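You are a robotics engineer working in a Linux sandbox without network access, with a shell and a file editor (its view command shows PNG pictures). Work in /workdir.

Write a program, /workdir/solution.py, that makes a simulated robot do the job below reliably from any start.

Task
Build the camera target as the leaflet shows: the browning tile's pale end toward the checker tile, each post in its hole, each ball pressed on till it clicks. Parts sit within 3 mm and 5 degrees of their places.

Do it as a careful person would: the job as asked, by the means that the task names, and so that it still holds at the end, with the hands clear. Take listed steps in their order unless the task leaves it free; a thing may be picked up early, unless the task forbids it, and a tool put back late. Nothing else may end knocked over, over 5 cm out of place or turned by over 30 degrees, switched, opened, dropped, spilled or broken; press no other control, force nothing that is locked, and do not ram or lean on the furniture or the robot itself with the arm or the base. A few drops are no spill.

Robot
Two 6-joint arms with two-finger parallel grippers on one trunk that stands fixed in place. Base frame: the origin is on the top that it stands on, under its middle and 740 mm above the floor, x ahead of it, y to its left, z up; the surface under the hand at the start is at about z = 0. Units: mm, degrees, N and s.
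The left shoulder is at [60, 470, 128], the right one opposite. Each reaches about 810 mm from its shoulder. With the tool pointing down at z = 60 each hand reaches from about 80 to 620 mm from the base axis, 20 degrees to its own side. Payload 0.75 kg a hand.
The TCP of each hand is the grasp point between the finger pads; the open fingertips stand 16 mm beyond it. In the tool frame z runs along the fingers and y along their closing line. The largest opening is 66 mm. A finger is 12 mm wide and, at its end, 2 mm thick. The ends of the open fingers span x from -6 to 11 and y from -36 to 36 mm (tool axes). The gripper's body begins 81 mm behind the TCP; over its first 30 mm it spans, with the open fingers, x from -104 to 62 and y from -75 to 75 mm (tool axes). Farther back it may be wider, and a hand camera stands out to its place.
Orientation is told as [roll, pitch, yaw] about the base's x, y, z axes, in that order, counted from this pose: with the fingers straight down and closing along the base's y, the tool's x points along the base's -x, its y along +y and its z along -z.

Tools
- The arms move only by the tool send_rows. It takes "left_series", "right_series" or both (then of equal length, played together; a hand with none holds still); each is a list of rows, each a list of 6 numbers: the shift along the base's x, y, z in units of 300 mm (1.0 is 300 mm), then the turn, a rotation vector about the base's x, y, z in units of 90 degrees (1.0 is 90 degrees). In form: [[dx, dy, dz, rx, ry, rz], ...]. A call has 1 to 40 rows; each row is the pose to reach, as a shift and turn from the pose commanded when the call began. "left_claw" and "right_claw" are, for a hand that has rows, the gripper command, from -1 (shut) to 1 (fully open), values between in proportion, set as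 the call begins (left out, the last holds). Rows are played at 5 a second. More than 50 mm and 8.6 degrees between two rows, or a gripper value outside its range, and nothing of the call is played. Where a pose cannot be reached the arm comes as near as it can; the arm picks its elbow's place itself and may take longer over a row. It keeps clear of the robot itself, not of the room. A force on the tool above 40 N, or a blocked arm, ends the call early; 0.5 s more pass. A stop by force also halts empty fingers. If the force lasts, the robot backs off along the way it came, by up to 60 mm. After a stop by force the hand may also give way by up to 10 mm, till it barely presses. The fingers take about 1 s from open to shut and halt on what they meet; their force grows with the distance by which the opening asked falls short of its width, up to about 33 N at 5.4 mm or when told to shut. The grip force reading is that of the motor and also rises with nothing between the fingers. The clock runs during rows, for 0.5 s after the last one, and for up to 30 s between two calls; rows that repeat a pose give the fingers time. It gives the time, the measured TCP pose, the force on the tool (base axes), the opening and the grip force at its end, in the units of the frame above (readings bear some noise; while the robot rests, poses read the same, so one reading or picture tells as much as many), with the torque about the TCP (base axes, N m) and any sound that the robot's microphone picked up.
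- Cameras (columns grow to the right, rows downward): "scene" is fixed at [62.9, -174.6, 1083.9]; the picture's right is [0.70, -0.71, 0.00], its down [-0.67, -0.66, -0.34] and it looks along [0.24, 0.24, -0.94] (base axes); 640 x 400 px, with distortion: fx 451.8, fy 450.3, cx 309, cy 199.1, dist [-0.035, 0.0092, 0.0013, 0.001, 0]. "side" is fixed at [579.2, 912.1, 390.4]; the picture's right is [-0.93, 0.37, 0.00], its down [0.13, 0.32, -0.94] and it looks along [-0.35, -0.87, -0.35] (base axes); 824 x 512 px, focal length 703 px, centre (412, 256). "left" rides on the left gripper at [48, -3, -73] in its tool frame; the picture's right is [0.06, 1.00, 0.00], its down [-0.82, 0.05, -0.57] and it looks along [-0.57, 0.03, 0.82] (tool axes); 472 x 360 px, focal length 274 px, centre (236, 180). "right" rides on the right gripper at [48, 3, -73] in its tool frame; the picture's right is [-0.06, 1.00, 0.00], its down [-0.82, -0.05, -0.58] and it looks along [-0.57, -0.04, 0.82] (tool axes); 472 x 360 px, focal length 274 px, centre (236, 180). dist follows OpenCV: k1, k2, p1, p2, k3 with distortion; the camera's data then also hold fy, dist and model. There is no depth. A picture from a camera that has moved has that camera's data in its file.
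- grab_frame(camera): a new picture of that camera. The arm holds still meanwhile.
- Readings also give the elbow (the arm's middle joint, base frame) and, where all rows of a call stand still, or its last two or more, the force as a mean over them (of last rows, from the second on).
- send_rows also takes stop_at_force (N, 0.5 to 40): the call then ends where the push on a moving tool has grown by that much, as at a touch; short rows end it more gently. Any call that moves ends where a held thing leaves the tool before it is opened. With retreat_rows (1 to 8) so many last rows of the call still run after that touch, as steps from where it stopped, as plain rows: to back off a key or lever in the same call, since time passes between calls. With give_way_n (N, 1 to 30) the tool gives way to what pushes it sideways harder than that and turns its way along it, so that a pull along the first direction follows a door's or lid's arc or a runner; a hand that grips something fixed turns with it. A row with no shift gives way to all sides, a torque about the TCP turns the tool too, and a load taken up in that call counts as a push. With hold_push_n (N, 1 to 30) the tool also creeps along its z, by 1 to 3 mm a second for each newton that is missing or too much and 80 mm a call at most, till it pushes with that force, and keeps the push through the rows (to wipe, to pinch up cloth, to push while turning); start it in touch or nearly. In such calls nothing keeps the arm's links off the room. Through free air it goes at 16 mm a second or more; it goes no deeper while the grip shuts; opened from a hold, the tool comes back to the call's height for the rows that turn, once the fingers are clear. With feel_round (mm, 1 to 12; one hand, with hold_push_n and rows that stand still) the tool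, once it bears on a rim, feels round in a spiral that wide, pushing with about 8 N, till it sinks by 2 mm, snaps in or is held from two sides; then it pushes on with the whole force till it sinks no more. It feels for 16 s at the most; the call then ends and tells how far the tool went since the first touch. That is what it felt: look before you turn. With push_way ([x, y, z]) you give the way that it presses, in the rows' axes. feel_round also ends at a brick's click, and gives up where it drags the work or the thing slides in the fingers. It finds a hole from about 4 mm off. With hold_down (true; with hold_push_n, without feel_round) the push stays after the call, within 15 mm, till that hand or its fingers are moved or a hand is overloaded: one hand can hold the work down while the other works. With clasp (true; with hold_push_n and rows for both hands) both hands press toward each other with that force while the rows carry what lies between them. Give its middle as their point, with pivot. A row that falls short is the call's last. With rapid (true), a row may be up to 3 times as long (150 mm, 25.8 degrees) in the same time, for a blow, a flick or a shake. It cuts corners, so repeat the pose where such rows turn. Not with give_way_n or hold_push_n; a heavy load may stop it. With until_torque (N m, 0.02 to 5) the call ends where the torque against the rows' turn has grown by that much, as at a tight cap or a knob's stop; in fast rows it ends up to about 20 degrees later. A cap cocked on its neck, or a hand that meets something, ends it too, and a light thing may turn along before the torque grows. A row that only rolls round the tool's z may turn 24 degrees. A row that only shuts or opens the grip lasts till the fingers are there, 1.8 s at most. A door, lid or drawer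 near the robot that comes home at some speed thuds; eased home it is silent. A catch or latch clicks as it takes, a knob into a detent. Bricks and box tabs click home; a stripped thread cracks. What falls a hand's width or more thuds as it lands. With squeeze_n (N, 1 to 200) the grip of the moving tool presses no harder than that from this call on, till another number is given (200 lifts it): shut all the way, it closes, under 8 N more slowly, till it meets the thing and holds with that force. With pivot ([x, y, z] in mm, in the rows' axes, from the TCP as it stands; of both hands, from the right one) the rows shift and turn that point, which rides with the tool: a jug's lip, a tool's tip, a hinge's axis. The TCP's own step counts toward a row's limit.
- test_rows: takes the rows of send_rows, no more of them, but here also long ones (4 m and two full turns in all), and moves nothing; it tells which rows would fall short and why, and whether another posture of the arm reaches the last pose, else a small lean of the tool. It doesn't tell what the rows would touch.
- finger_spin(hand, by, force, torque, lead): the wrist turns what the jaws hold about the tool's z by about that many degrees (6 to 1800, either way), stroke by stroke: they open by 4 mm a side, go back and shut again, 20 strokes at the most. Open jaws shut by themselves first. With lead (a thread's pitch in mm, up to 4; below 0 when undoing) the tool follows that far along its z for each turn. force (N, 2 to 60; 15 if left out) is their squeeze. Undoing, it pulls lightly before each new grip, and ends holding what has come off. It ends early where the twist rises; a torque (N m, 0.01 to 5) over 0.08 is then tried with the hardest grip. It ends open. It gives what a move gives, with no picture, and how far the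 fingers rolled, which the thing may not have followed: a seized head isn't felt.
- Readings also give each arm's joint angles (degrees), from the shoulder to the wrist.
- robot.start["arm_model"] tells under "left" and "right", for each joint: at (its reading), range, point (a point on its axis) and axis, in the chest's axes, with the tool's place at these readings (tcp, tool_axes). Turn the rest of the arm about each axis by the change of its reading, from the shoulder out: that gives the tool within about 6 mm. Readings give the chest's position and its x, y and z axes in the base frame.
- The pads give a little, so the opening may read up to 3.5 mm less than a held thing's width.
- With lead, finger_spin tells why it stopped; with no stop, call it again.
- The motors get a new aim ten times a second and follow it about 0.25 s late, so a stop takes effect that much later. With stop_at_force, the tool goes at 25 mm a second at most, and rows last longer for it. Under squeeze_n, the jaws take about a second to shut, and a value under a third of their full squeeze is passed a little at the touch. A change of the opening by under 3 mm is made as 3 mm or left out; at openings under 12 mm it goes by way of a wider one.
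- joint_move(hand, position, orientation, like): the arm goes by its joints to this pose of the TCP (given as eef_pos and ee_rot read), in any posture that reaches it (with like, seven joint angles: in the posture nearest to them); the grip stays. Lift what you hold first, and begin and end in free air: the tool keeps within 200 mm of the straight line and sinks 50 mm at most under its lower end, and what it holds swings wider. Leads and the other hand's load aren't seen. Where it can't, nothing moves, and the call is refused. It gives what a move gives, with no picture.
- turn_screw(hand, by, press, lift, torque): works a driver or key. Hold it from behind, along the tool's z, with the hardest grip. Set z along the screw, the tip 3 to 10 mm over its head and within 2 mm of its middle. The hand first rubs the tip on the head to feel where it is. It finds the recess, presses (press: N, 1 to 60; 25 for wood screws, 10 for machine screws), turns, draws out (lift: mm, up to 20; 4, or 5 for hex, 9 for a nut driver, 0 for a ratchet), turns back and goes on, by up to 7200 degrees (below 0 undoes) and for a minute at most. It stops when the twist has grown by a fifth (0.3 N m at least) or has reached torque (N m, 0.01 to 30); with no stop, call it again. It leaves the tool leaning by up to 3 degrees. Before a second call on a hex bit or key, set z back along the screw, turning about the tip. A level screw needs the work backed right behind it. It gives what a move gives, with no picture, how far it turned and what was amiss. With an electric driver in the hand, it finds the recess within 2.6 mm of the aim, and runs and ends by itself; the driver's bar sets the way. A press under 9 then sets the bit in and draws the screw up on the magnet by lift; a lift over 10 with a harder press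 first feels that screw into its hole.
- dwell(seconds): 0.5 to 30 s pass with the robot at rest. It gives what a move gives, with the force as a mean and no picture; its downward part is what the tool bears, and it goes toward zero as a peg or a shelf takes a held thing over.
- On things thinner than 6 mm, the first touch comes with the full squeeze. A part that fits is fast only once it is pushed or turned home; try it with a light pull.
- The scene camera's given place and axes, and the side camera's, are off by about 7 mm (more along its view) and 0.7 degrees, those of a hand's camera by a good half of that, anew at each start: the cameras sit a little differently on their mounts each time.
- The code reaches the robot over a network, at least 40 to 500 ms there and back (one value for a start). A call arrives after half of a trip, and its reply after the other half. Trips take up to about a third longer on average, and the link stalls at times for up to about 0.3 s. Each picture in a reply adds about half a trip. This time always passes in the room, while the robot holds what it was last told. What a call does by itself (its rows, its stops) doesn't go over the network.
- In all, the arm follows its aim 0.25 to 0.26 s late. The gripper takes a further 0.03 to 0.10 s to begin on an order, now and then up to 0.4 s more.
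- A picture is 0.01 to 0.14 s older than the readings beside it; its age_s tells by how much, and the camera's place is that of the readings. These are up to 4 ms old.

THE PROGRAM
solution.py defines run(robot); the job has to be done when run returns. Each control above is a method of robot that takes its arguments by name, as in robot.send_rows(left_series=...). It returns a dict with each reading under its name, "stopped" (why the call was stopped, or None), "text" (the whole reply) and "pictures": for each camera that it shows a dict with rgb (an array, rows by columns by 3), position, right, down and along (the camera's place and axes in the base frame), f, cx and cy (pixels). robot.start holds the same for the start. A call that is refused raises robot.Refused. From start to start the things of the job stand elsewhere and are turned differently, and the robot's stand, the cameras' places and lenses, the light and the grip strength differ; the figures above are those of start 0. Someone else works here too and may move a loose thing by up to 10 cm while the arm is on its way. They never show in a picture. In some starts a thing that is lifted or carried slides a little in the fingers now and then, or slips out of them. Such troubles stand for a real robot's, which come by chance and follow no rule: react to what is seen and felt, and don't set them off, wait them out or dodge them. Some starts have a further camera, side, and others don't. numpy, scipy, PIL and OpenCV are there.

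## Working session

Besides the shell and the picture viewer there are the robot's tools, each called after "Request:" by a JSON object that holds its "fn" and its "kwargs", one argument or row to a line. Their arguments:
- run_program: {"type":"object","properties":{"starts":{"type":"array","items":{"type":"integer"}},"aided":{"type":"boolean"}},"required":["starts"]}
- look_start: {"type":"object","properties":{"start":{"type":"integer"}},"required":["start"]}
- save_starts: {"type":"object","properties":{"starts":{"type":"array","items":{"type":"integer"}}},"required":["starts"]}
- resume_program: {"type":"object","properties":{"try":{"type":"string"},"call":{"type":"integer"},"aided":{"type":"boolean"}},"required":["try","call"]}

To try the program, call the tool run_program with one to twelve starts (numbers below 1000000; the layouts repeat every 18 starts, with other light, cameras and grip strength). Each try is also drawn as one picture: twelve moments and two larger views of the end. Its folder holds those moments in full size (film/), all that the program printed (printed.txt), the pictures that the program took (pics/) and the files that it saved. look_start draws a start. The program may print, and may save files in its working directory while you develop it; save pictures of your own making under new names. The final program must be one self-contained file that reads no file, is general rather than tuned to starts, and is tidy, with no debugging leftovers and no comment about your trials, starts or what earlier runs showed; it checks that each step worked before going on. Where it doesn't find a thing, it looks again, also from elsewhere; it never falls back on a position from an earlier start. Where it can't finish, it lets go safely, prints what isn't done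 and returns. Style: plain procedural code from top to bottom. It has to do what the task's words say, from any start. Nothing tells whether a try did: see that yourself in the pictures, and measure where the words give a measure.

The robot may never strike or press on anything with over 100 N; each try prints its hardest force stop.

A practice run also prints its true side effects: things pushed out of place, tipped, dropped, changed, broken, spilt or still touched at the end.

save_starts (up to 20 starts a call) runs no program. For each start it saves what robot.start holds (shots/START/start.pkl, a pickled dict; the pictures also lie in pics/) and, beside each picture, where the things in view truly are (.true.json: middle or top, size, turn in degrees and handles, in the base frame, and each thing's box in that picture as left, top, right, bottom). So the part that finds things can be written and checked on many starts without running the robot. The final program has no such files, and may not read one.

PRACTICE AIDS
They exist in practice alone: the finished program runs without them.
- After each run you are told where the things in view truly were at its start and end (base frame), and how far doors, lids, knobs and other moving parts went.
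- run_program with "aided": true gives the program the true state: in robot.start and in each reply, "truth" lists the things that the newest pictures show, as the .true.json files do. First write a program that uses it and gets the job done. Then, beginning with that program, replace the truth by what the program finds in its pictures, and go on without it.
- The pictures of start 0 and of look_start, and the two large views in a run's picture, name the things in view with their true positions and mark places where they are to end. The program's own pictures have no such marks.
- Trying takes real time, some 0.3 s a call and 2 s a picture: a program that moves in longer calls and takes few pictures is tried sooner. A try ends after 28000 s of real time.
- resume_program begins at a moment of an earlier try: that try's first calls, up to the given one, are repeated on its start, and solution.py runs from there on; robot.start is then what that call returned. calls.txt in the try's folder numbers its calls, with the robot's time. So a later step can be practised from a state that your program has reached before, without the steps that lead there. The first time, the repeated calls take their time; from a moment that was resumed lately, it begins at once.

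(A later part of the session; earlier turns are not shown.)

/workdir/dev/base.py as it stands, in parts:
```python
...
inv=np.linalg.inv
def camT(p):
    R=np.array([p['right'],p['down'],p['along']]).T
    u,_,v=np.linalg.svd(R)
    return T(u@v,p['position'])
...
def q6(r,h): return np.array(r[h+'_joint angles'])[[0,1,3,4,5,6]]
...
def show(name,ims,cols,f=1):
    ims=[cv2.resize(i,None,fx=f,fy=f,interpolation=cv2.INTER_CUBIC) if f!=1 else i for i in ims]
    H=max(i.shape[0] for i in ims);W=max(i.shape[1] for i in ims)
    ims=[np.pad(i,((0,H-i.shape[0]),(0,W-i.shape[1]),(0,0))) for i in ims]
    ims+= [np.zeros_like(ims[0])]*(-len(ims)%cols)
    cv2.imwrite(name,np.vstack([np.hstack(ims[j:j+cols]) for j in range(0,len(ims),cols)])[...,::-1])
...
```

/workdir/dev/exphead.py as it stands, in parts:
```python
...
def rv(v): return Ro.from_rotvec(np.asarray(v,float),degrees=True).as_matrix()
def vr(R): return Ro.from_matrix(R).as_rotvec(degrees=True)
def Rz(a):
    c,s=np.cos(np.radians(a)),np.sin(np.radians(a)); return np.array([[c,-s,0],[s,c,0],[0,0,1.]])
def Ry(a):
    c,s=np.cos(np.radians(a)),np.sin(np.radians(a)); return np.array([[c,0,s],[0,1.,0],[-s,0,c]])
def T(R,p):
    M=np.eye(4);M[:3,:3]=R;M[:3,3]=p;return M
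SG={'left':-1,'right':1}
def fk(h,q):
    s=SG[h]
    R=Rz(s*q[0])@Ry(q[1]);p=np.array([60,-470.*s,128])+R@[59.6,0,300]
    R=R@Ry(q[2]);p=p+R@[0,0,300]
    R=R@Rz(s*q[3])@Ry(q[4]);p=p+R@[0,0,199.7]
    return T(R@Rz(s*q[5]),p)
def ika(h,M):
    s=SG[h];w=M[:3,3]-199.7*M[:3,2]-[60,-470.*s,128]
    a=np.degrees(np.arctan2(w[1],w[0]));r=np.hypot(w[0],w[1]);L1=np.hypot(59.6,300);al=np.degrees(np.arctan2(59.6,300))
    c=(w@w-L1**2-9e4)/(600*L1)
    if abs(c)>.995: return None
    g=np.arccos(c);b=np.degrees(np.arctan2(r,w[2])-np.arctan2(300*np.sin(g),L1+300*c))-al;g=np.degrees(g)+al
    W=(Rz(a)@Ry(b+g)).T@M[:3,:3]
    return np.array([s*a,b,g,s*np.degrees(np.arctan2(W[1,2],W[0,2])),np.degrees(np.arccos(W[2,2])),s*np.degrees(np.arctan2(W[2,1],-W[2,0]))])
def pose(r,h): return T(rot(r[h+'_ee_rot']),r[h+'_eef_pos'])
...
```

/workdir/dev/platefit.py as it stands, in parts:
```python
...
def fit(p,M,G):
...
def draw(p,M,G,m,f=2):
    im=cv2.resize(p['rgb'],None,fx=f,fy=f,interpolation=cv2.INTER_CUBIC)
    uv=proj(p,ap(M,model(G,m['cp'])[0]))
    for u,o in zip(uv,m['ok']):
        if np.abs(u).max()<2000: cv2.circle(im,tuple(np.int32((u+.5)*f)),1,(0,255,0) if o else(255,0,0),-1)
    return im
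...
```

```bash
cd /workdir; cat > tmp/t4.py <<'E'
import sys,glob,os;sys.path.insert(0,'dev')
os.environ['OMP_NUM_THREADS']='1';os.environ['OPENBLAS_NUM_THREADS']='1'
from platefit import *
from exphead import ika
G={'ro': 10.29, 'ri': 5.22, 'y1': 62, 'y2': 12, 'cx': -58.2, 'cy': -50.1, 'bx': 48.2, 'by': -50.1, 'gi': 1.4, 'go': 3.06, 'h': 3.07, 'b': 0.51, 'zr': 0, 'hi': 4.37}
for d in sys.argv[1:]:
    L=pickle.load(open(d+'/log.pkl','rb'))
    t=[t for t in L[0]['r']['truth'] if t['name']=='target plate'][0]
    P=T(Rz(t['yaw']),t['centre'][:2]+[26]);O=[];ims=[]
    for e in L:
        if e['k']=='pic' and e['tag']=='cal':
            h=e['c'];p=e['p'];r=e['r'];M=pose(r,h)
            Mc,m,rr=fit(p,inv(camT(p))@P,G);C=P@inv(Mc);Cr=camT(p);X=inv(M)@Cr
            J=rr.jac;cov=inv(J.T@J)[:6,:6]*.3**2
            q=q6(r,h);qc=ika(h,e['cmd'][h])
            print(d[-2:],h[0],'q',q.round(),'n',m['ok'].sum(),'%.2f'%np.median(abs(rr.fun)),'drot',vr(C[:3,:3]@Cr[:3,:3].T).round(1),'dtcp',((C@inv(X))[:3,3]-M[:3,3]).round(1),'lag',(q-qc).round(1))
            O.append(dict(h=h,q=q,M=M,Cr=Cr,Mc=Mc,cov=cov,P=P,X=X,e=np.median(abs(rr.fun)),n=m['ok'].sum()));ims.append(draw(p,Mc,G,m,1))
    pickle.dump(O,open(d+'/cal.pkl','wb'));show(d+'/cal.png',ims,5)
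E
(python3 tmp/t4.py runs/006_start19 runs/006_start20 > tmp/o1 &  python3 tmp/t4.py runs/006_start26 runs/006_start30 > tmp/o2; wait); cat tmp/o1 | cut -c1-150
```

```text
19 l q [ 23. -32. 112.  19.  85. -27.] n 562 0.14 drot [ 3.   0.5 -4.4] dtcp [4.2 3.9 2.6] lag [-1.3 -0.1  0.   0.5  0.5 -0.4]
19 l q [ 25. -28. 106.  17.  92. -82.] n 527 0.13 drot [ 2.9  1.2 -4.4] dtcp [1.3 5.8 3. ] lag [-1.2  0.2 -0.   1.   1.3  0. ]
19 l q [ 44. -15. 104.   8.  85.  -4.] n 482 0.10 drot [ 3.   0.3 -4.3] dtcp [8.4 6.4 5.9] lag [-0.6 -0.6  1.   0.5 -0.  -0.5]
19 l q [ 46.  -7. 110.  11.  66.   0.] n 444 0.14 drot [ 2.9  0.2 -4.9] dtcp [7.5 5.8 5.2] lag [-0.4 -0.6 -0.1  0.   0.4 -0.2]
19 l q [ 60.   6.  80.  -8.  94. -79.] n 521 0.11 drot [ 3.6  0.8 -3.3] dtcp [5.1 8.7 8.3] lag [-0.4  0.3 -0.   1.   1.  -0.2]
19 l q [ 44.  21.  67.  11. 100. -79.] n 494 0.14 drot [ 2.6  1.2 -4.2] dtcp [ 3.1  5.6 10.1] lag [-0.4  0.5  0.2  0.6  0.9 -0.4]
19 l q [ 64.  33.  56. -12. 104. -64.] n 447 0.09 drot [ 3.6  1.2 -2.9] dtcp [ 4.8  4.6 11.8] lag [-0.2  0.3 -0.2  1.1  1.  -0.7]
19 l q [ 73.   1.  92. -11.  87.  -7.] n 510 0.08 drot [ 3.4 -0.4 -3.5] dtcp [10.9  7.1  9.5] lag [-0.3  0.8 -0.3  0.5  0.1 -0.8]
19 l q [76.  3. 84. -5. 93. 48.] n 513 0.10 drot [ 3.3 -1.3 -3.6] dtcp [14.3  7.5  9.8] lag [ 0.3 -0.1  0.7 -0.5 -0.   0.1]
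19 l q [ 60.  23.  62.   7. 102. 102.] n 485 0.14 drot [ 3.6 -0.2 -4.1] dtcp [13.7  8.9  8.9] lag [ 0.5  0.3 -0.1 -0.9  1.  -0.1]
19 l q [ 51. -47. 135.  16.  59.  10.] n 538 0.14 drot [ 3.4 -1.6 -4.3] dtcp [7.6 7.8 1.2] lag [ 0.5 -0.3 -0.1 -0.2  0.3  0.8]
19 l q [ 78. -38. 122. -21.  67. -83.] n 582 0.11 drot [ 4.4 -1.6 -2.4] dtcp [10.1 13.2  0.5] lag [-1.   0.3 -0.4  1.7  1.1 -1.6]
19 r q [  56.    3.   94.   22.   47. -105.] n 482 0.20 drot [-1.  -1.5  2.7] dtcp [-1.5  0.3 -0.2] lag [-0.8  0.6 -0.8  1.2  2.1 -0.9]
19 r q [  57.    2.   98.   13.   46. -102.] n 532 0.19 drot [-1.5 -1.1  2.6] dtcp [-0.5  0.1 -0.3] lag [-1.1  1.7 -1.5  2.   2.1 -2.1]
19 r q [ 57.   3. 108.  28.  39. -97.] n 541 0.15 drot [-0.8 -1.   2.9] dtcp [0.  1.5 1. ] lag [-1.   0.5 -0.8  1.   1.1 -1.8]
19 r q [ 63.   3. 107.   6.  37. -54.] n 558 0.17 drot [-1.5 -0.8  2.6] dtcp [3.3 0.2 0.2] lag [-0.9 -0.   0.9  1.9  0.1 -2.1]
19 r q [ 79.   1. 110. -26.  33. -49.] n 511 0.12 drot [-2.3 -1.5  1.7] dtcp [ 5.5 -0.2  0.5] lag [-0.9  0.6 -0.3  3.5  0.1 -4. ]
19 r q [76.  9. 78. -4. 78. 32.] n 490 0.14 drot [-1.5 -0.3  2.8] dtcp [ 6.1 -5.   0.3] lag [ 0.3 -0.1  0.8 -0.6 -0.  -0.2]
19 r q [67. 34. 54.  0. 82. 17.] n 392 0.17 drot [-0.9  0.4  3. ] dtcp [ 6.6 -4.9  0.5] lag [ 0.2 -0.6  2.3 -0.6 -1.3  0.3]
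19 r q [70. 43. 35.  6. 93. 34.] n 508 0.11 drot [-0.8  0.2  3.1] dtcp [ 6.3 -5.3  0.8] lag [ 0.1 -0.5  1.9 -0.8 -0.8 -0.3]
19 r q [ 68.  26.  55.   1.  85. -33.] n 534 0.17 drot [-1.1  0.2  3. ] dtcp [ 5.3 -2.6  0.2] lag [-0.1  1.5 -0.1  0.7 -0.1 -0.3]
19 r q [  68.   26.   67.   -1.   64. -105.] n 499 0.10 drot [-1.7 -0.4  2.7] dtcp [ 1.2 -1.8  0.2] lag [-0.8  2.2 -1.5  1.6  1.7 -0.8]
19 r q [ 68.  -2. 106.  19.  41.  65.] n 526 0.12 drot [-0.8 -1.4  2.7] dtcp [ 2.4 -4.1 -2.1] lag [ 0.4  1.  -0.7 -2.7  0.6  2. ]
19 r q [ 77.  20.  72.  -5.  66. 102.] n 496 0.10 drot [-1.5 -0.8  2.6] dtcp [ 4.4 -6.8 -0.8] lag [ 0.2  0.2  0.1 -1.1  1.3  0.2]
20 l q [ 42.   3.  82.  10.  76. -23.] n 484 0.09 drot [ 2.3 -2.1 -1.4] dtcp [ 2.4 -0.3 -3.9] lag [-0.6  0.4 -1.   1.   1.8 -0.2]
20 l q [61.  4. 88.  6. 68. 38.] n 521 0.18 drot [ 1.3 -2.8 -1.9] dtcp [ 0.3  0.5 -4.2] lag [-0.3 -0.8  0.1  0.3  0.1 -0.5]
20 l q [55.  0. 92. 19. 64. 74.] n 520 0.12 drot [ 1.3 -2.9 -1.8] dtcp [-3.3 -0.4 -6.5] lag [ 0.6  0.8 -0.4 -1.2  0.2  0.8]
20 l q [ 80.   5.  86. -18.  68. 110.] n 559 0.10 drot [ 0.6 -3.1 -1.8] dtcp [ 0.  -2.4 -1.2] lag [ 0.6  0.1  0.  -1.   0.8  0.4]
20 l q [ 74.  -2.  96. -15.  65. -16.] n 533 0.16 drot [ 1.2 -3.1 -1.9] dtcp [ 3.8 -3.1  0.1] lag [-0.5  0.7 -0.9  1.8  0.8 -1.7]
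20 l q [ 64.   0.  93. -13.  57. -26.] n 418 0.10 drot [ 1.8 -2.8 -1.7] dtcp [ 3.7 -4.   1.2] lag [-0.8 -0.2 -0.2  2.2  1.2 -2.2]
20 l q [ 68.  13.  78. -14.  71. -37.] n 467 0.10 drot [ 1.5 -2.8 -1.7] dtcp [ 4.3 -3.3  1.1] lag [-0.9  0.  -0.3  2.   1.2 -1.3]
20 l q [ 67.  24.  46.  -5. 106. -16.] n 547 0.10 drot [ 1.2 -2.5 -0.7] dtcp [ 3.1 -0.4 -1.9] lag [-0.2  0.6 -0.8  1.2  0.9 -0.7]
20 l q [  54.   47.   17.    3.   98. -109.] n 525 0.09 drot [ 1.6 -2.6 -0.1] dtcp [ 0.3 -4.5 -3. ] lag [ -0.2   6.8 -12.9   0.7   8.7   0.7]
20 l q [  51.  -12.   98.   -2.   67. -105.] n 470 0.11 drot [ 2.1 -2.9 -1.3] dtcp [ 2.3 -4.3 -1.2] lag [-0.1  2.  -2.9  1.3  3.8 -1.4]
20 l q [  46.   -3.  111.   27.   45. -102.] n 477 0.11 drot [ 2.2 -2.6 -2.2] dtcp [-0.4 -5.  -3.4] lag [-0.4  0.3 -1.9  0.2  3.3 -0.7]
20 l q [  44.    1.  111.   39.   30. -118.] n 490 0.11 drot [ 2.2 -2.5 -2.1] dtcp [-2.3 -7.2 -3.2] lag [-0.2 -0.1 -0.7 -2.1  3.2  2. ]
20 r q [ 28. -34. 135.  24.  55. -92.] n 464 0.14 drot [1.1 1.9 0.3] dtcp [ 0.8 -9.4  7.8] lag [-1.7  0.7 -1.5  0.6  3.1 -0.9]
20 r q [ 55. -15. 115.   4.  56.  -3.] n 530 0.11 drot [-0.4  2.  -0.1] dtcp [ -5.2 -11.6   6.3] lag [-1.  -0.6  0.6  1.8  0.8 -1.9]
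20 r q [ 66. -18. 111.  -9.  64.  -6.] n 560 0.13 drot [-0.9  2.  -0.2] dtcp [ -4.  -14.2   4.8] lag [-1.1  0.6 -0.2  2.   1.  -1.5]
20 r q [ 72. -19. 110. -13.  68.  52.] n 531 0.15 drot [-1.   1.9 -0.2] dtcp [ -7.4 -11.5   3.6] lag [-0.2 -0.2  0.4  0.3  0.5 -0.6]
20 r q [ 56. -27. 114.   5.  68.  57.] n 483 0.14 drot [-0.1  2.   0.6] dtcp [-7.4 -8.   7.1] lag [ 0.1 -0.1 -0.5 -0.1  0.2 -0.2]
20 r q [ 60.   0. 101.  -1.  60. 109.] n 437 0.10 drot [-0.4  2.2 -0.1] dtcp [-3.1 -3.6 10. ] lag [ 0.1 -0.7  0.9 -1.1  0.6  0.7]
20 r q [ 73.   2.  82. -13.  80.  85.] n 581 0.12 drot [-1.1  2.1  0.1] dtcp [-6.4 -7.6  7.1] lag [ 0.2 -0.5  0.6 -0.5  0.3  0.7]
20 r q [67. 16. 61. -7. 88. 83.] n 535 0.09 drot [-0.9  2.3  0.4] dtcp [-5.8 -5.8  9.1] lag [ 0.2 -0.4  0.7 -0.5 -0.   0.1]
20 r q [ 68.  36.  34. -14. 113.  82.] n 529 0.10 drot [-1.   2.5  0.4] dtcp [-4.6 -3.   9.5] lag [ 0.1 -0.4  0.8 -0.6 -0.3 -0.1]
20 r q [ 78.  -8. 103. -23.  53. 111.] n 500 0.13 drot [-1.3  1.8 -0.7] dtcp [-3.5 -9.2  4.4] lag [ 0.4  1.  -1.1 -1.   1.5  0.5]
20 r q [ 55.  12.  63.  -9.  92. -74.] n 570 0.12 drot [-0.1  2.3  0.5] dtcp [  0.8 -13.    8.3] lag [-0.3  1.3 -2.1  1.1  2.8 -0.8]
20 r q [ 48.  18.  63.   1.  85. -79.] n 511 0.16 drot [0.2 2.2 0.6] dtcp [  1.4 -12.7   8.8] lag [-0.5  1.4 -2.4  0.9  3.5 -0.6]
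```

```bash
cd /workdir; cat > tmp/t5.py <<'E'
import sys,glob,os;sys.path.insert(0,'dev')
from base import *
from exphead import ika
def frames(h,q):
    s=SG[h];A=[];O=[];p=np.array([60,-470.*s,128]);R=np.eye(3)
    for j,(ax,d) in enumerate([('z',0),('y',(59.6,0,300)),('y',(0,0,300)),('z',0),('y',(0,0,199.7)),('z',0)]):
        A.append(R[:,2]*s if ax=='z' else R[:,1]);O.append(p)
        R=R@(Rz(s*q[j]) if ax=='z' else Ry(q[j]))
        if d: p=p+R@d
    return np.array(A),np.array(O),T(R,p)
def grav(h,q):
    A,O,M=frames(h,q)
    ms=[(.8,(O[1]+O[2])/2,1),(.7,(O[2]+O[4])/2,2),(.7,M[:3,3]-110*M[:3,2]-10*M[:3,0],5)]
    return np.array([sum(m*np.cross(c-O[j],[0,0,-9.81])@A[j] for m,c,k in ms if k>=j)/1000 for j in range(6)])
def model(h,q,x,opt):
    qq=q+x[:6]
    if 'g' in opt: qq=qq+np.r_[0,x[12:14],x[14],x[14],0]*grav(h,q)
    if 's' in opt: qq=qq+x[15:21]*(q-[60,0,90,0,70,0])/100
    M=fk(h,qq)
    if 'b' in opt:
        S=T(np.eye(3),[60,-470*SG[h],0]);M=S@T(rv([x[21],x[22],0]),x[23:26])@inv(S)@M
    return M
SIG=np.r_[[3]*6,[5]*3,[2]*3,[1,1,2],[2]*6,[1,1,3,3,3]]
for d in sys.argv[1:]:
    O=pickle.load(open(d+'/cal.pkl','rb'))
    for h in SG:
        D=[o for o in O if o['h']==h and o['e']<.3]
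        X=np.mean([o['X'] for o in D],0);u,_,v=np.linalg.svd(X[:3,:3]);X[:3,:3]=u@v
        Q=[ika(h,o['Cr']@inv(X)) for o in D];Q=[q if q is not None else o['q'] for q,o in zip(Q,D)]
        for opt in('','g','gs','gb'):
            def f(x,raw=False):
                R=[]
                for o,q in zip(D,Q):
                    C=model(h,q,x,opt)@X@T(rv(x[9:12]),x[6:9]);P=o['P']@T(Rz(x[28]),[x[26],x[27],0])
                    E=o['Mc']@inv(inv(C)@P);e=np.r_[E[:3,3],vr(E[:3,:3])]
                    R.append(e if raw else np.linalg.solve(np.linalg.cholesky(o['cov']+np.diag([.3]*3+[.08]*3)**2),e))
                return np.array(R) if raw else np.r_[np.ravel(R),x[:26]/SIG,x[26:]/.3]
            r=least_squares(f,np.zeros(29),max_nfev=8);x=r.x
            print(d[-2:],h[0],'%-3s'%opt,'rms',f(x,True).std(0).round(2),'dq',x[:6].round(1),'cam',x[6:12].round(1),x[12:15].round(2) if 'g' in opt else '',x[15:21].round(1) if 's' in opt else '',x[21:26].round(1) if 'b' in opt else '')
E
export OMP_NUM_THREADS=1; (python3 tmp/t5.py runs/006_start19 runs/006_start20 > tmp/o1 &  python3 tmp/t5.py runs/006_start26 runs/006_start30 > tmp/o2; wait); cat tmp/o1 tmp/o2
```

```text
19 l     rms [1.26 0.83 1.05 0.15 0.18 0.09] dq [-0.8 -0.1 -0.3 -1.9  3.4 -2. ] cam [-0.8  5.5 -2.1 -0.4 -0.8  0.7]   
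19 l g   rms [1.65 0.93 0.87 0.22 0.26 0.13] dq [-0.8  0.5 -2.7 -1.9  3.4 -2. ] cam [-0.8  5.8 -2.8 -0.4 -0.8  0.7] [-0.07  0.69 -0.99]  
19 l gs  rms [1.46 0.97 0.64 0.2  0.3  0.13] dq [-0.9  4.  -0.1 -1.9  3.2 -2. ] cam [-1.2  6.3 -4.3 -0.3 -0.8  0.8] [-0.82 -0.2  -2.66] [-1.   6.5  1.6 -1.9  0.2 -0.1] 
19 l gb  rms [0.72 0.48 0.45 0.07 0.12 0.07] dq [ 0.5 -1.   1.5 -2.   3.2 -1.9] cam [-1.1  5.6 -3.4 -0.5 -0.7  0.7] [ 0.01 -0.32  0.03]  [ 0.3  0.4 11.3 -2.9  1. ]
19 r     rms [0.69 0.47 0.53 0.11 0.09 0.09] dq [-0.5 -0.2 -0.2  0.2  1.6 -2.7] cam [-3.3  0.5  3.2 -0.   0.6 -0.5]   
19 r g   rms [0.66 0.48 0.54 0.11 0.09 0.09] dq [-0.5 -0.1 -1.   0.2  1.6 -2.7] cam [-3.3  0.6  3.  -0.   0.6 -0.5] [-0.01  0.22 -0.25]  
19 r gs  rms [0.66 0.45 0.49 0.11 0.09 0.09] dq [-0.5  0.2 -1.5  0.2  1.7 -2.8] cam [-3.4  0.7  2.7 -0.   0.6 -0.5] [-0.06  0.35 -0.06] [-0.3  0.6  0.4  0.2  0.3 -0. ] 
19 r gb  rms [0.56 0.4  0.41 0.08 0.08 0.09] dq [-0.5 -0.8 -0.1  0.   1.6 -2.9] cam [-3.5  0.2  3.1 -0.   0.6 -0.6] [ 0.01  0.06 -0.25]  [-0.2  0.4 -0.7  1.7  0.5]
20 l     rms [0.42 0.55 0.4  0.06 0.08 0.11] dq [ 1.1  0.  -0.2 -2.9  0.  -1. ] cam [ 3.2 -2.4  3.   0.2 -0.1 -0.1]   
20 l g   rms [0.43 0.56 0.38 0.08 0.06 0.09] dq [ 1.1  0.1 -0.4 -2.9  0.1 -1. ] cam [ 3.2 -2.3  2.7  0.2 -0.1 -0.1] [-0.01  0.05 -0.52]  
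20 l gs  rms [0.43 0.56 0.33 0.07 0.06 0.08] dq [ 1.2  0.5 -0.6 -2.9 -0.1 -1. ] cam [ 3.2 -2.1  2.3  0.2 -0.1 -0.1] [-0.08  0.12 -0.21] [-0.3  0.4 -0.1  0.1  0.1 -0.1] 
20 l gb  rms [0.49 0.48 0.35 0.07 0.07 0.08] dq [ 0.9  0.   0.1 -2.8 -0.  -0.9] cam [ 3.  -2.8  3.5  0.2 -0.1 -0.1] [-0.01 -0.04 -0.34]  [ 0.1 -0.1 -1.1 -1.1  1.3]
20 r     rms [0.86 0.67 0.28 0.07 0.12 0.11] dq [-1.2 -0.1 -0.2  1.9  1.9 -0.5] cam [  0.6   0.4 -10.4   0.    0.1  -0.3]   
20 r g   rms [0.89 0.66 0.27 0.07 0.11 0.08] dq [-1.2 -0.  -1.3  2.   1.9 -0.5] cam [  0.6   0.6 -10.9   0.1   0.1  -0.3] [-0.01  0.31 -0.68]  
20 r gs  rms [0.83 0.66 0.22 0.07 0.12 0.07] dq [-1.2  0.6 -2.4  1.9  1.9 -0.5] cam [  0.6   0.5 -10.5   0.    0.1  -0.3] [-0.17  0.63 -0.37] [ 0.2  1.4 -0.1  0.3  0.1 -0. ] 
20 r gb  rms [0.81 0.7  0.22 0.08 0.1  0.07] dq [-0.8 -0.1 -0.2  2.   1.8 -0.4] cam [ 0.7 -0.  -9.9  0.1  0.1 -0.3] [ 0.02  0.08 -0.18]  [ 0.2 -0.2  4.5 -0.2  1.1]
26 l     rms [0.58 0.43 0.33 0.06 0.11 0.09] dq [-1.   0.2 -0.7  2.1  1.7  1. ] cam [-3.9  1.7  4.9 -0.3 -0.   0.1]   
26 l g   rms [0.62 0.46 0.31 0.06 0.11 0.08] dq [-1.1  0.5 -0.8  2.2  1.7  1. ] cam [-3.9  1.9  4.4 -0.3  0.   0.1] [-0.03  0.03 -0.49]  
26 l gs  rms [0.57 0.43 0.24 0.08 0.1  0.08] dq [-1.1  0.3 -0.2  2.1  1.7  1.1] cam [-4.   1.9  4.2 -0.3  0.   0.1] [ 0.03 -0.17 -0.55] [-0.1 -0.6 -0.2  0.1 -0.3 -0.1] 
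26 l gb  rms [0.32 0.2  0.21 0.04 0.06 0.05] dq [-1.1  0.4  0.4  2.3  1.2  1.1] cam [-4.   0.3  6.7 -0.3 -0.   0.1] [-0.   -0.13  0.08]  [-0.2 -0.4  2.2 -0.6  4.4]
26 r     rms [0.9  0.81 0.86 0.13 0.14 0.08] dq [-0.8  0.  -0.   1.1  1.2  0.7] cam [ 0.  -6.  -6.9 -0.3 -0.1  0.3]   
26 r g   rms [0.92 0.84 0.83 0.1  0.11 0.09] dq [-0.8 -0.1 -1.1  1.1  1.3  0.7] cam [ 0.  -6.  -7.2 -0.2 -0.1  0.3] [ 0.02  0.35 -0.62]  
26 r gs  rms [0.88 0.72 0.73 0.11 0.11 0.1 ] dq [-0.8  0.7  0.1  1.1  1.3  0.7] cam [-0.1 -6.3 -6.6 -0.2 -0.1  0.3] [-0.16 -0.07 -0.34] [0.2 1.9 0.8 0.6 0.5 0. ] 
26 r gb  rms [0.91 0.56 0.76 0.1  0.12 0.07] dq [-0.3  0.1 -0.3  1.   1.4  0.7] cam [-0.1 -5.5 -7.5 -0.2 -0.1  0.3] [ 0.05  0.12 -0.22]  [ 0.7 -0.3  5.9  1.  -2.6]
30 l     rms [0.52 1.   0.29 0.08 0.1  0.08] dq [-0.2 -0.  -0.4  1.7 -0.9 -0.2] cam [-1.3  0.   0.7  0.2 -0.   0.3]   
30 l g   rms [0.51 1.02 0.23 0.11 0.11 0.06] dq [-0.2 -0.3  0.9  1.7 -1.  -0.2] cam [-1.3 -0.1  0.9  0.3 -0.   0.3] [ 0.02 -0.35  0.11]  
30 l gs  rms [0.43 0.97 0.31 0.13 0.1  0.06] dq [-0.2 -0.3  0.5  1.7 -0.9 -0.1] cam [-1.6 -0.2  1.2  0.3 -0.   0.3] [-0.01 -0.17 -0.48] [ 0.5 -0.2 -0.7 -0.7 -0.9  0. ] 
30 l gb  rms [0.4  0.58 0.26 0.08 0.08 0.08] dq [-0.3  0.  -0.8  1.6 -1.2 -0.1] cam [-1.8 -0.8  2.6  0.2 -0.   0.3] [-0.01  0.08 -0.07]  [ 0.2  0.3 -4.6  3.7  3.6]
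30 r     rms [0.87 1.1  0.42 0.14 0.1  0.14] dq [ 0.5  0.3 -0.2 -1.1 -0.4 -1.2] cam [ 0.8  3.2  2.1 -0.1  0.5 -0.4]   
30 r g   rms [0.82 1.04 0.39 0.16 0.1  0.1 ] dq [ 0.5  0.7  1.3 -1.1 -0.5 -1.1] cam [ 0.8  3.6  1.2 -0.1  0.5 -0.4] [-0.05 -0.45 -0.52]  
30 r gs  rms [0.75 1.03 0.37 0.16 0.08 0.1 ] dq [ 0.5  0.2  2.  -1.1 -0.4 -1.1] cam [ 0.8  3.5  1.6 -0.1  0.5 -0.4] [ 0.05 -0.66 -0.43] [ 0.2 -0.7  0.1  0.3 -0.1 -0. ] 
30 r gb  rms [0.45 0.61 0.31 0.1  0.08 0.08] dq [ 0.3  0.8  0.8 -0.8 -0.9 -1. ] cam [ 0.8  1.7  3.9 -0.1  0.5 -0.3] [-0.02 -0.17  0.08]  [-0.  -0.5  1.1 -0.6  5.1]
```

```bash
cd /workdir; cat > tmp/t5.py <<'E'
import sys,glob,os;sys.path.insert(0,'dev')
from base import *
from exphead import ika
def model(h,q,x,opt):
    q=q+x[:6];s=SG[h]
    l=x[12:16] if 'l' in opt else np.zeros(4)
    b=x[16:19] if 'b' in opt else np.zeros(3)
    t=x[19:21] if 't' in opt else np.zeros(2)
    w=x[21:26] if 'w' in opt else np.zeros(5)
    R=rv([t[0],t[1],0])@Rz(s*q[0])@Ry(q[1]);p=np.array([60,-470.*s,128])+b+R@[59.6,l[3],300+l[0]]
    R=R@Ry(q[2]);p=p+R@[w[0],0,300+l[1]]
    R=R@Rz(s*q[3])@rv([w[3],0,0])@Ry(q[4]);p=p+R@[w[1],w[2],199.7+l[2]]
    return T(R@rv([w[4],0,0])@Rz(s*q[5]),p)
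SIG=np.r_[[3]*6,[8]*3,[2]*3,[8]*4,[8]*3,[1,1],[5,5,5,1,1]]
for d in sys.argv[1:]:
    O=pickle.load(open(d+'/cal.pkl','rb'))
    for h in SG:
        D=[o for o in O if o['h']==h and o['e']<.3]
        X=np.mean([o['X'] for o in D],0);u,_,v=np.linalg.svd(X[:3,:3]);X[:3,:3]=u@v
        Q=[ika(h,o['Cr']@inv(X)) for o in D];Q=[q if q is not None else o['q'] for q,o in zip(Q,D)]
        for opt in('b','bt','bl','bw'):
            def f(x,raw=False):
                R=[]
                for o,q in zip(D,Q):
                    C=model(h,q,x,opt)@X@T(rv(x[9:12]),x[6:9]);P=o['P']@T(Rz(x[28]),[x[26],x[27],0])
                    E=o['Mc']@inv(inv(C)@P);e=np.r_[E[:3,3],vr(E[:3,:3])]
                    R.append(e if raw else np.linalg.solve(np.linalg.cholesky(o['cov']+np.diag([.3]*3+[.08]*3)**2),e))
                return np.array(R) if raw else np.r_[np.ravel(R),x[:26]/SIG,x[26:]/.3]
            r=least_squares(f,np.zeros(29),max_nfev=8);x=r.x
            print(d[-2:],h[0],'%-3s'%opt,'%3.0f'%r.cost,f(x,True).std(0).round(2),'dq',x[:6].round(1),'cam',x[6:12].round(1),'b',x[16:19].round(1),x[12:16].round(1) if 'l' in opt else '',x[19:21].round(1) if 't' in opt else '',x[21:26].round(1) if 'w' in opt else '')
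E
export OMP_NUM_THREADS=1; (python3 tmp/t5.py runs/006_start19 runs/006_start20 > tmp/o1 &  python3 tmp/t5.py runs/006_start26 runs/006_start30 > tmp/o2; wait); cat tmp/o1 tmp/o2 | tr -s ' '
```

```text
19 l b 67 [0.85 0.41 0.5 0.12 0.16 0.08] dq [ 0.9 -0.5 0.4 -1.9 3.2 -2. ] cam [-1.1 5.3 -2.8 -0.5 -0.7 0.6] b [15.4 -1.6 1.3] 
19 l bt 51 [0.75 0.48 0.44 0.07 0.14 0.07] dq [ 0.9 -0.9 0.4 -2. 3.2 -2. ] cam [-1.1 5.3 -3. -0.5 -0.7 0.7] b [14.9 -1.6 1.5] [0.3 0.4] 
19 l bl 63 [0.78 0.4 0.43 0.12 0.16 0.08] dq [ 0.9 -0.4 0.4 -1.9 3.1 -2. ] cam [-1.1 3.5 0. -0.5 -0.7 0.6] b [15.6 -0.8 1.7] [ 1.3 0.3 -2. -0.8] 
19 l bw 59 [0.83 0.39 0.5 0.11 0.15 0.07] dq [ 0.9 -0.6 0.5 -2.2 3.2 -1.8] cam [-1.2 5.3 -2.7 -0.5 -0.6 0.6] b [15.3 -1.3 0.8] [-0.6 -0.8 -1.1 0.2 0.3]
19 r b 41 [0.69 0.41 0.48 0.1 0.08 0.09] dq [-0.5 -0.4 0.1 0.2 1.5 -2.6] cam [-3.5 0. 3.7 -0. 0.7 -0.7] b [0.6 1.7 1. ] 
19 r bt 32 [0.57 0.41 0.42 0.08 0.08 0.09] dq [-0.6 -0.5 0.1 0. 1.5 -2.7] cam [-3.6 -0. 3.7 -0. 0.7 -0.7] b [-1. 2.2 1.3] [-0. 0.3] 
19 r bl 41 [0.68 0.41 0.48 0.1 0.08 0.09] dq [-0.5 -0.5 0.1 0.2 1.5 -2.6] cam [-3.5 0.9 2.4 -0. 0.7 -0.7] b [0.6 2.2 0.6] [ 0.1 -0.3 1.5 -0.3] 
19 r bw 35 [0.57 0.4 0.46 0.09 0.08 0.08] dq [-0.5 -0.1 -0.1 0.2 1.4 -2.5] cam [-3.5 1. 2.2 -0. 0.7 -0.7] b [0.3 2.6 0.5] [-0.7 1.5 -0.5 -0.1 -0.1]
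20 l b 29 [0.51 0.54 0.35 0.07 0.08 0.08] dq [ 0.8 0. 0. -2.9 -0.2 -0.8] cam [ 3.2 -3.2 4.2 0.2 -0.2 0.1] b [-3.3 -2. 2.4] 
20 l bt 26 [0.51 0.5 0.35 0.06 0.07 0.07] dq [ 0.8 0.2 0. -2.8 -0.2 -0.7] cam [ 3.1 -3.3 4.3 0.2 -0.2 0.1] b [-2.5 -1.6 2.3] [-0.1 -0.2] 
20 l bl 25 [0.51 0.51 0.29 0.06 0.08 0.08] dq [ 0.7 -0. 0.1 -2.8 -0.2 -0.8] cam [ 3.2 -1.5 1.5 0.2 -0.2 0.1] b [-2. -2.7 2.3] [-0.9 -0.7 2.1 -1.4] 
20 l bw 24 [0.51 0.5 0.3 0.06 0.08 0.07] dq [ 0.8 0.1 0. -2.8 -0.2 -0.8] cam [ 3.1 -2.2 2.5 0.2 -0.2 0.1] b [-2. -2.9 0.3] [-1.1 1.1 -0.7 0.1 -0.1]
20 r b 36 [0.87 0.67 0.2 0.06 0.12 0.08] dq [-0.5 -0.2 0. 1.9 1.7 -0.5] cam [ 0.7 -0.2 -9.9 0. 0. -0.3] b [ 5.4 -2.2 1.5] 
20 r bt 33 [0.84 0.7 0.18 0.07 0.12 0.06] dq [-0.5 0.1 0. 2. 1.7 -0.5] cam [ 0.7 -0.1 -9.7 0.1 0.1 -0.3] b [ 5.7 -2.4 1.5] [ 0.3 -0.3] 
20 r bl 29 [0.84 0.6 0.27 0.07 0.12 0.08] dq [-0.6 -0.2 0.1 1.9 1.7 -0.5] cam [ 0.9 -2.4 -6.7 0. 0.1 -0.3] b [ 6.7 -3.4 1.7] [ 0. 0.2 -4.1 2.3] 
20 r bw 27 [0.78 0.58 0.24 0.07 0.12 0.07] dq [-0.6 -0.4 0.3 1.9 1.6 -0.4] cam [ 0.9 -0.2 -9.9 -0. 0.1 -0.3] b [ 6.8 -3. 0.9] [-1.4 -0.4 2.1 -0. -0. ]
26 l b 18 [0.43 0.36 0.24 0.06 0.08 0.07] dq [-1. 0.2 -0.2 2.2 1.3 0.8] cam [-4.1 0.1 6.7 -0.4 0.1 -0.1] b [ 0.8 -0.2 4.5] 
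26 l bt 9 [0.31 0.19 0.22 0.04 0.06 0.05] dq [-0.9 0.4 -0. 2.3 1.2 0.9] cam [-4.2 0.2 6.9 -0.3 0.1 -0.1] b [2.3 0.5 4.8] [-0.1 -0.4] 
26 l bl 16 [0.4 0.31 0.23 0.05 0.08 0.07] dq [-1. 0.2 -0.2 2.1 1.3 0.7] cam [-4.2 1.6 4.7 -0.4 0.1 -0.1] b [1.6 1. 4.6] [ 0.4 0.4 3. -1.5] 
26 l bw 13 [0.36 0.21 0.22 0.06 0.07 0.07] dq [-1. 0.2 -0.2 2.2 1.3 0.8] cam [-4.2 -0.1 7.2 -0.3 0.1 -0.1] b [1.4 0.4 6.1] [ 0.9 0.3 -0.8 -0. -0.1]
26 r b 67 [0.94 0.68 0.8 0.14 0.14 0.1 ] dq [ 0.1 -0.1 -0.1 1.1 1.4 0.7] cam [ 0.1 -5.4 -7.9 -0.3 -0.1 0.3] b [ 7.8 -3.2 -2.4] 
26 r bt 57 [0.86 0.59 0.83 0.13 0.11 0.06] dq [ 0.1 0.6 -0.1 1.1 1.4 0.7] cam [ 0.1 -5.1 -7.5 -0.2 -0.2 0.3] b [ 7.7 -3.3 -2.8] [ 0.7 -0.4] 
26 r bl 58 [0.88 0.66 0.65 0.13 0.14 0.09] dq [ 0.1 -0.1 -0. 1.1 1.4 0.7] cam [-0.3 -7.4 -5.3 -0.3 -0.1 0.3] b [ 6.4 -3.9 -1.1] [ 2.4 0.6 -0. -0.7] 
26 r bw 61 [0.97 0.64 0.7 0.13 0.13 0.09] dq [ 0.1 0.1 -0.2 1.1 1.3 0.7] cam [ 0. -4.4 -9.1 -0.3 -0.1 0.3] b [ 8.3 -2.7 -4.7] [-2. 1.1 -0.3 0.1 -0. ]
30 l b 24 [0.48 0.65 0.27 0.08 0.08 0.09] dq [-0.4 0.1 -0.3 1.6 -1.2 -0.2] cam [-1.8 -1. 3. 0.3 0. 0.2] b [-4.7 2.1 3.7] 
30 l bt 21 [0.41 0.62 0.24 0.09 0.08 0.07] dq [-0.4 -0.1 -0.3 1.5 -1.3 -0.2] cam [-1.9 -1.1 3. 0.2 0. 0.3] b [-5.3 2. 4.2] [0.2 0.3] 
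30 l bl 21 [0.43 0.6 0.26 0.08 0.08 0.09] dq [-0.4 0.2 -0.3 1.6 -1.3 -0.2] cam [-1.8 0.3 0.8 0.3 0. 0.2] b [-3.5 1.1 3.3] [-1.4 -0.8 0.5 -0.8] 
30 l bw 18 [0.35 0.5 0.27 0.08 0.08 0.06] dq [-0.4 0.4 -0.4 1.5 -1.4 -0.2] cam [-1.8 -0.4 1.9 0.3 0. 0.2] b [-4.7 1.2 3.9] [-0.8 1.7 0.1 -0.1 0.2]
30 r b 58 [0.69 1.05 0.45 0.14 0.07 0.08] dq [ 0.3 0.3 0.4 -1.1 -0.9 -1.2] cam [ 0.8 1.8 4.1 -0.1 0.5 -0.4] b [-1.2 1. 5.1] 
30 r bt 26 [0.46 0.64 0.33 0.11 0.08 0.07] dq [ 0.4 0.6 0.3 -0.7 -0.9 -1.1] cam [ 0.8 1.6 4.1 -0. 0.5 -0.3] b [ 0.6 -0.8 5.4] [-0. -0.5] 
30 r bl 54 [0.49 1.03 0.52 0.14 0.07 0.08] dq [ 0.2 0.3 0.4 -1.1 -0.9 -1.2] cam [ 0.9 2.2 3.7 -0.1 0.5 -0.4] b [-1.7 -0.8 5.5] [0.7 1.3 1.8 0.8] 
30 r bw 39 [0.5 0.86 0.37 0.13 0.06 0.08] dq [ 0.3 0.3 0.4 -1. -0.8 -1.3] cam [ 0.7 1.7 4.2 -0.1 0.5 -0.4] b [-0.1 -0.4 4. ] [-0.8 -0.7 1.9 0. 0.1]
```

```bash
cd /workdir; python3 - <<'E'
import sys;sys.path.insert(0,'dev')
from base import *
ims=[]
for d in('19','26'):
    L=pickle.load(open(f'runs/006_start{d}/log.pkl','rb'))
    for e in L:
        if e['k']=='pic' and e['tag'] in('open','half') and e['c']=='right':
            g=(255*(e['p']['rgb']/255.)**.55).astype(np.uint8);ims.append(g);print(e['r']['right_grip_width'])
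show('tmp/a.png',ims,2,2)
L=pickle.load(open('shots/0/start.pkl','rb'))
a=L['pictures']['side']['rgb'][0:170,260:520]
L=pickle.load(open('shots/1/start.pkl','rb'))
b=L['pictures']['side']['rgb'][0:170,130:390]
L=pickle.load(open('shots/12/start.pkl','rb'))
c=L['pictures']['side']['rgb'][0:300,200:660]
show('tmp/b.png',[(255*(x/255.)**.55).astype(np.uint8) for x in(a,b)],2,3.5)
E
```

```text
66.1
22.8
66.0
23.5
```

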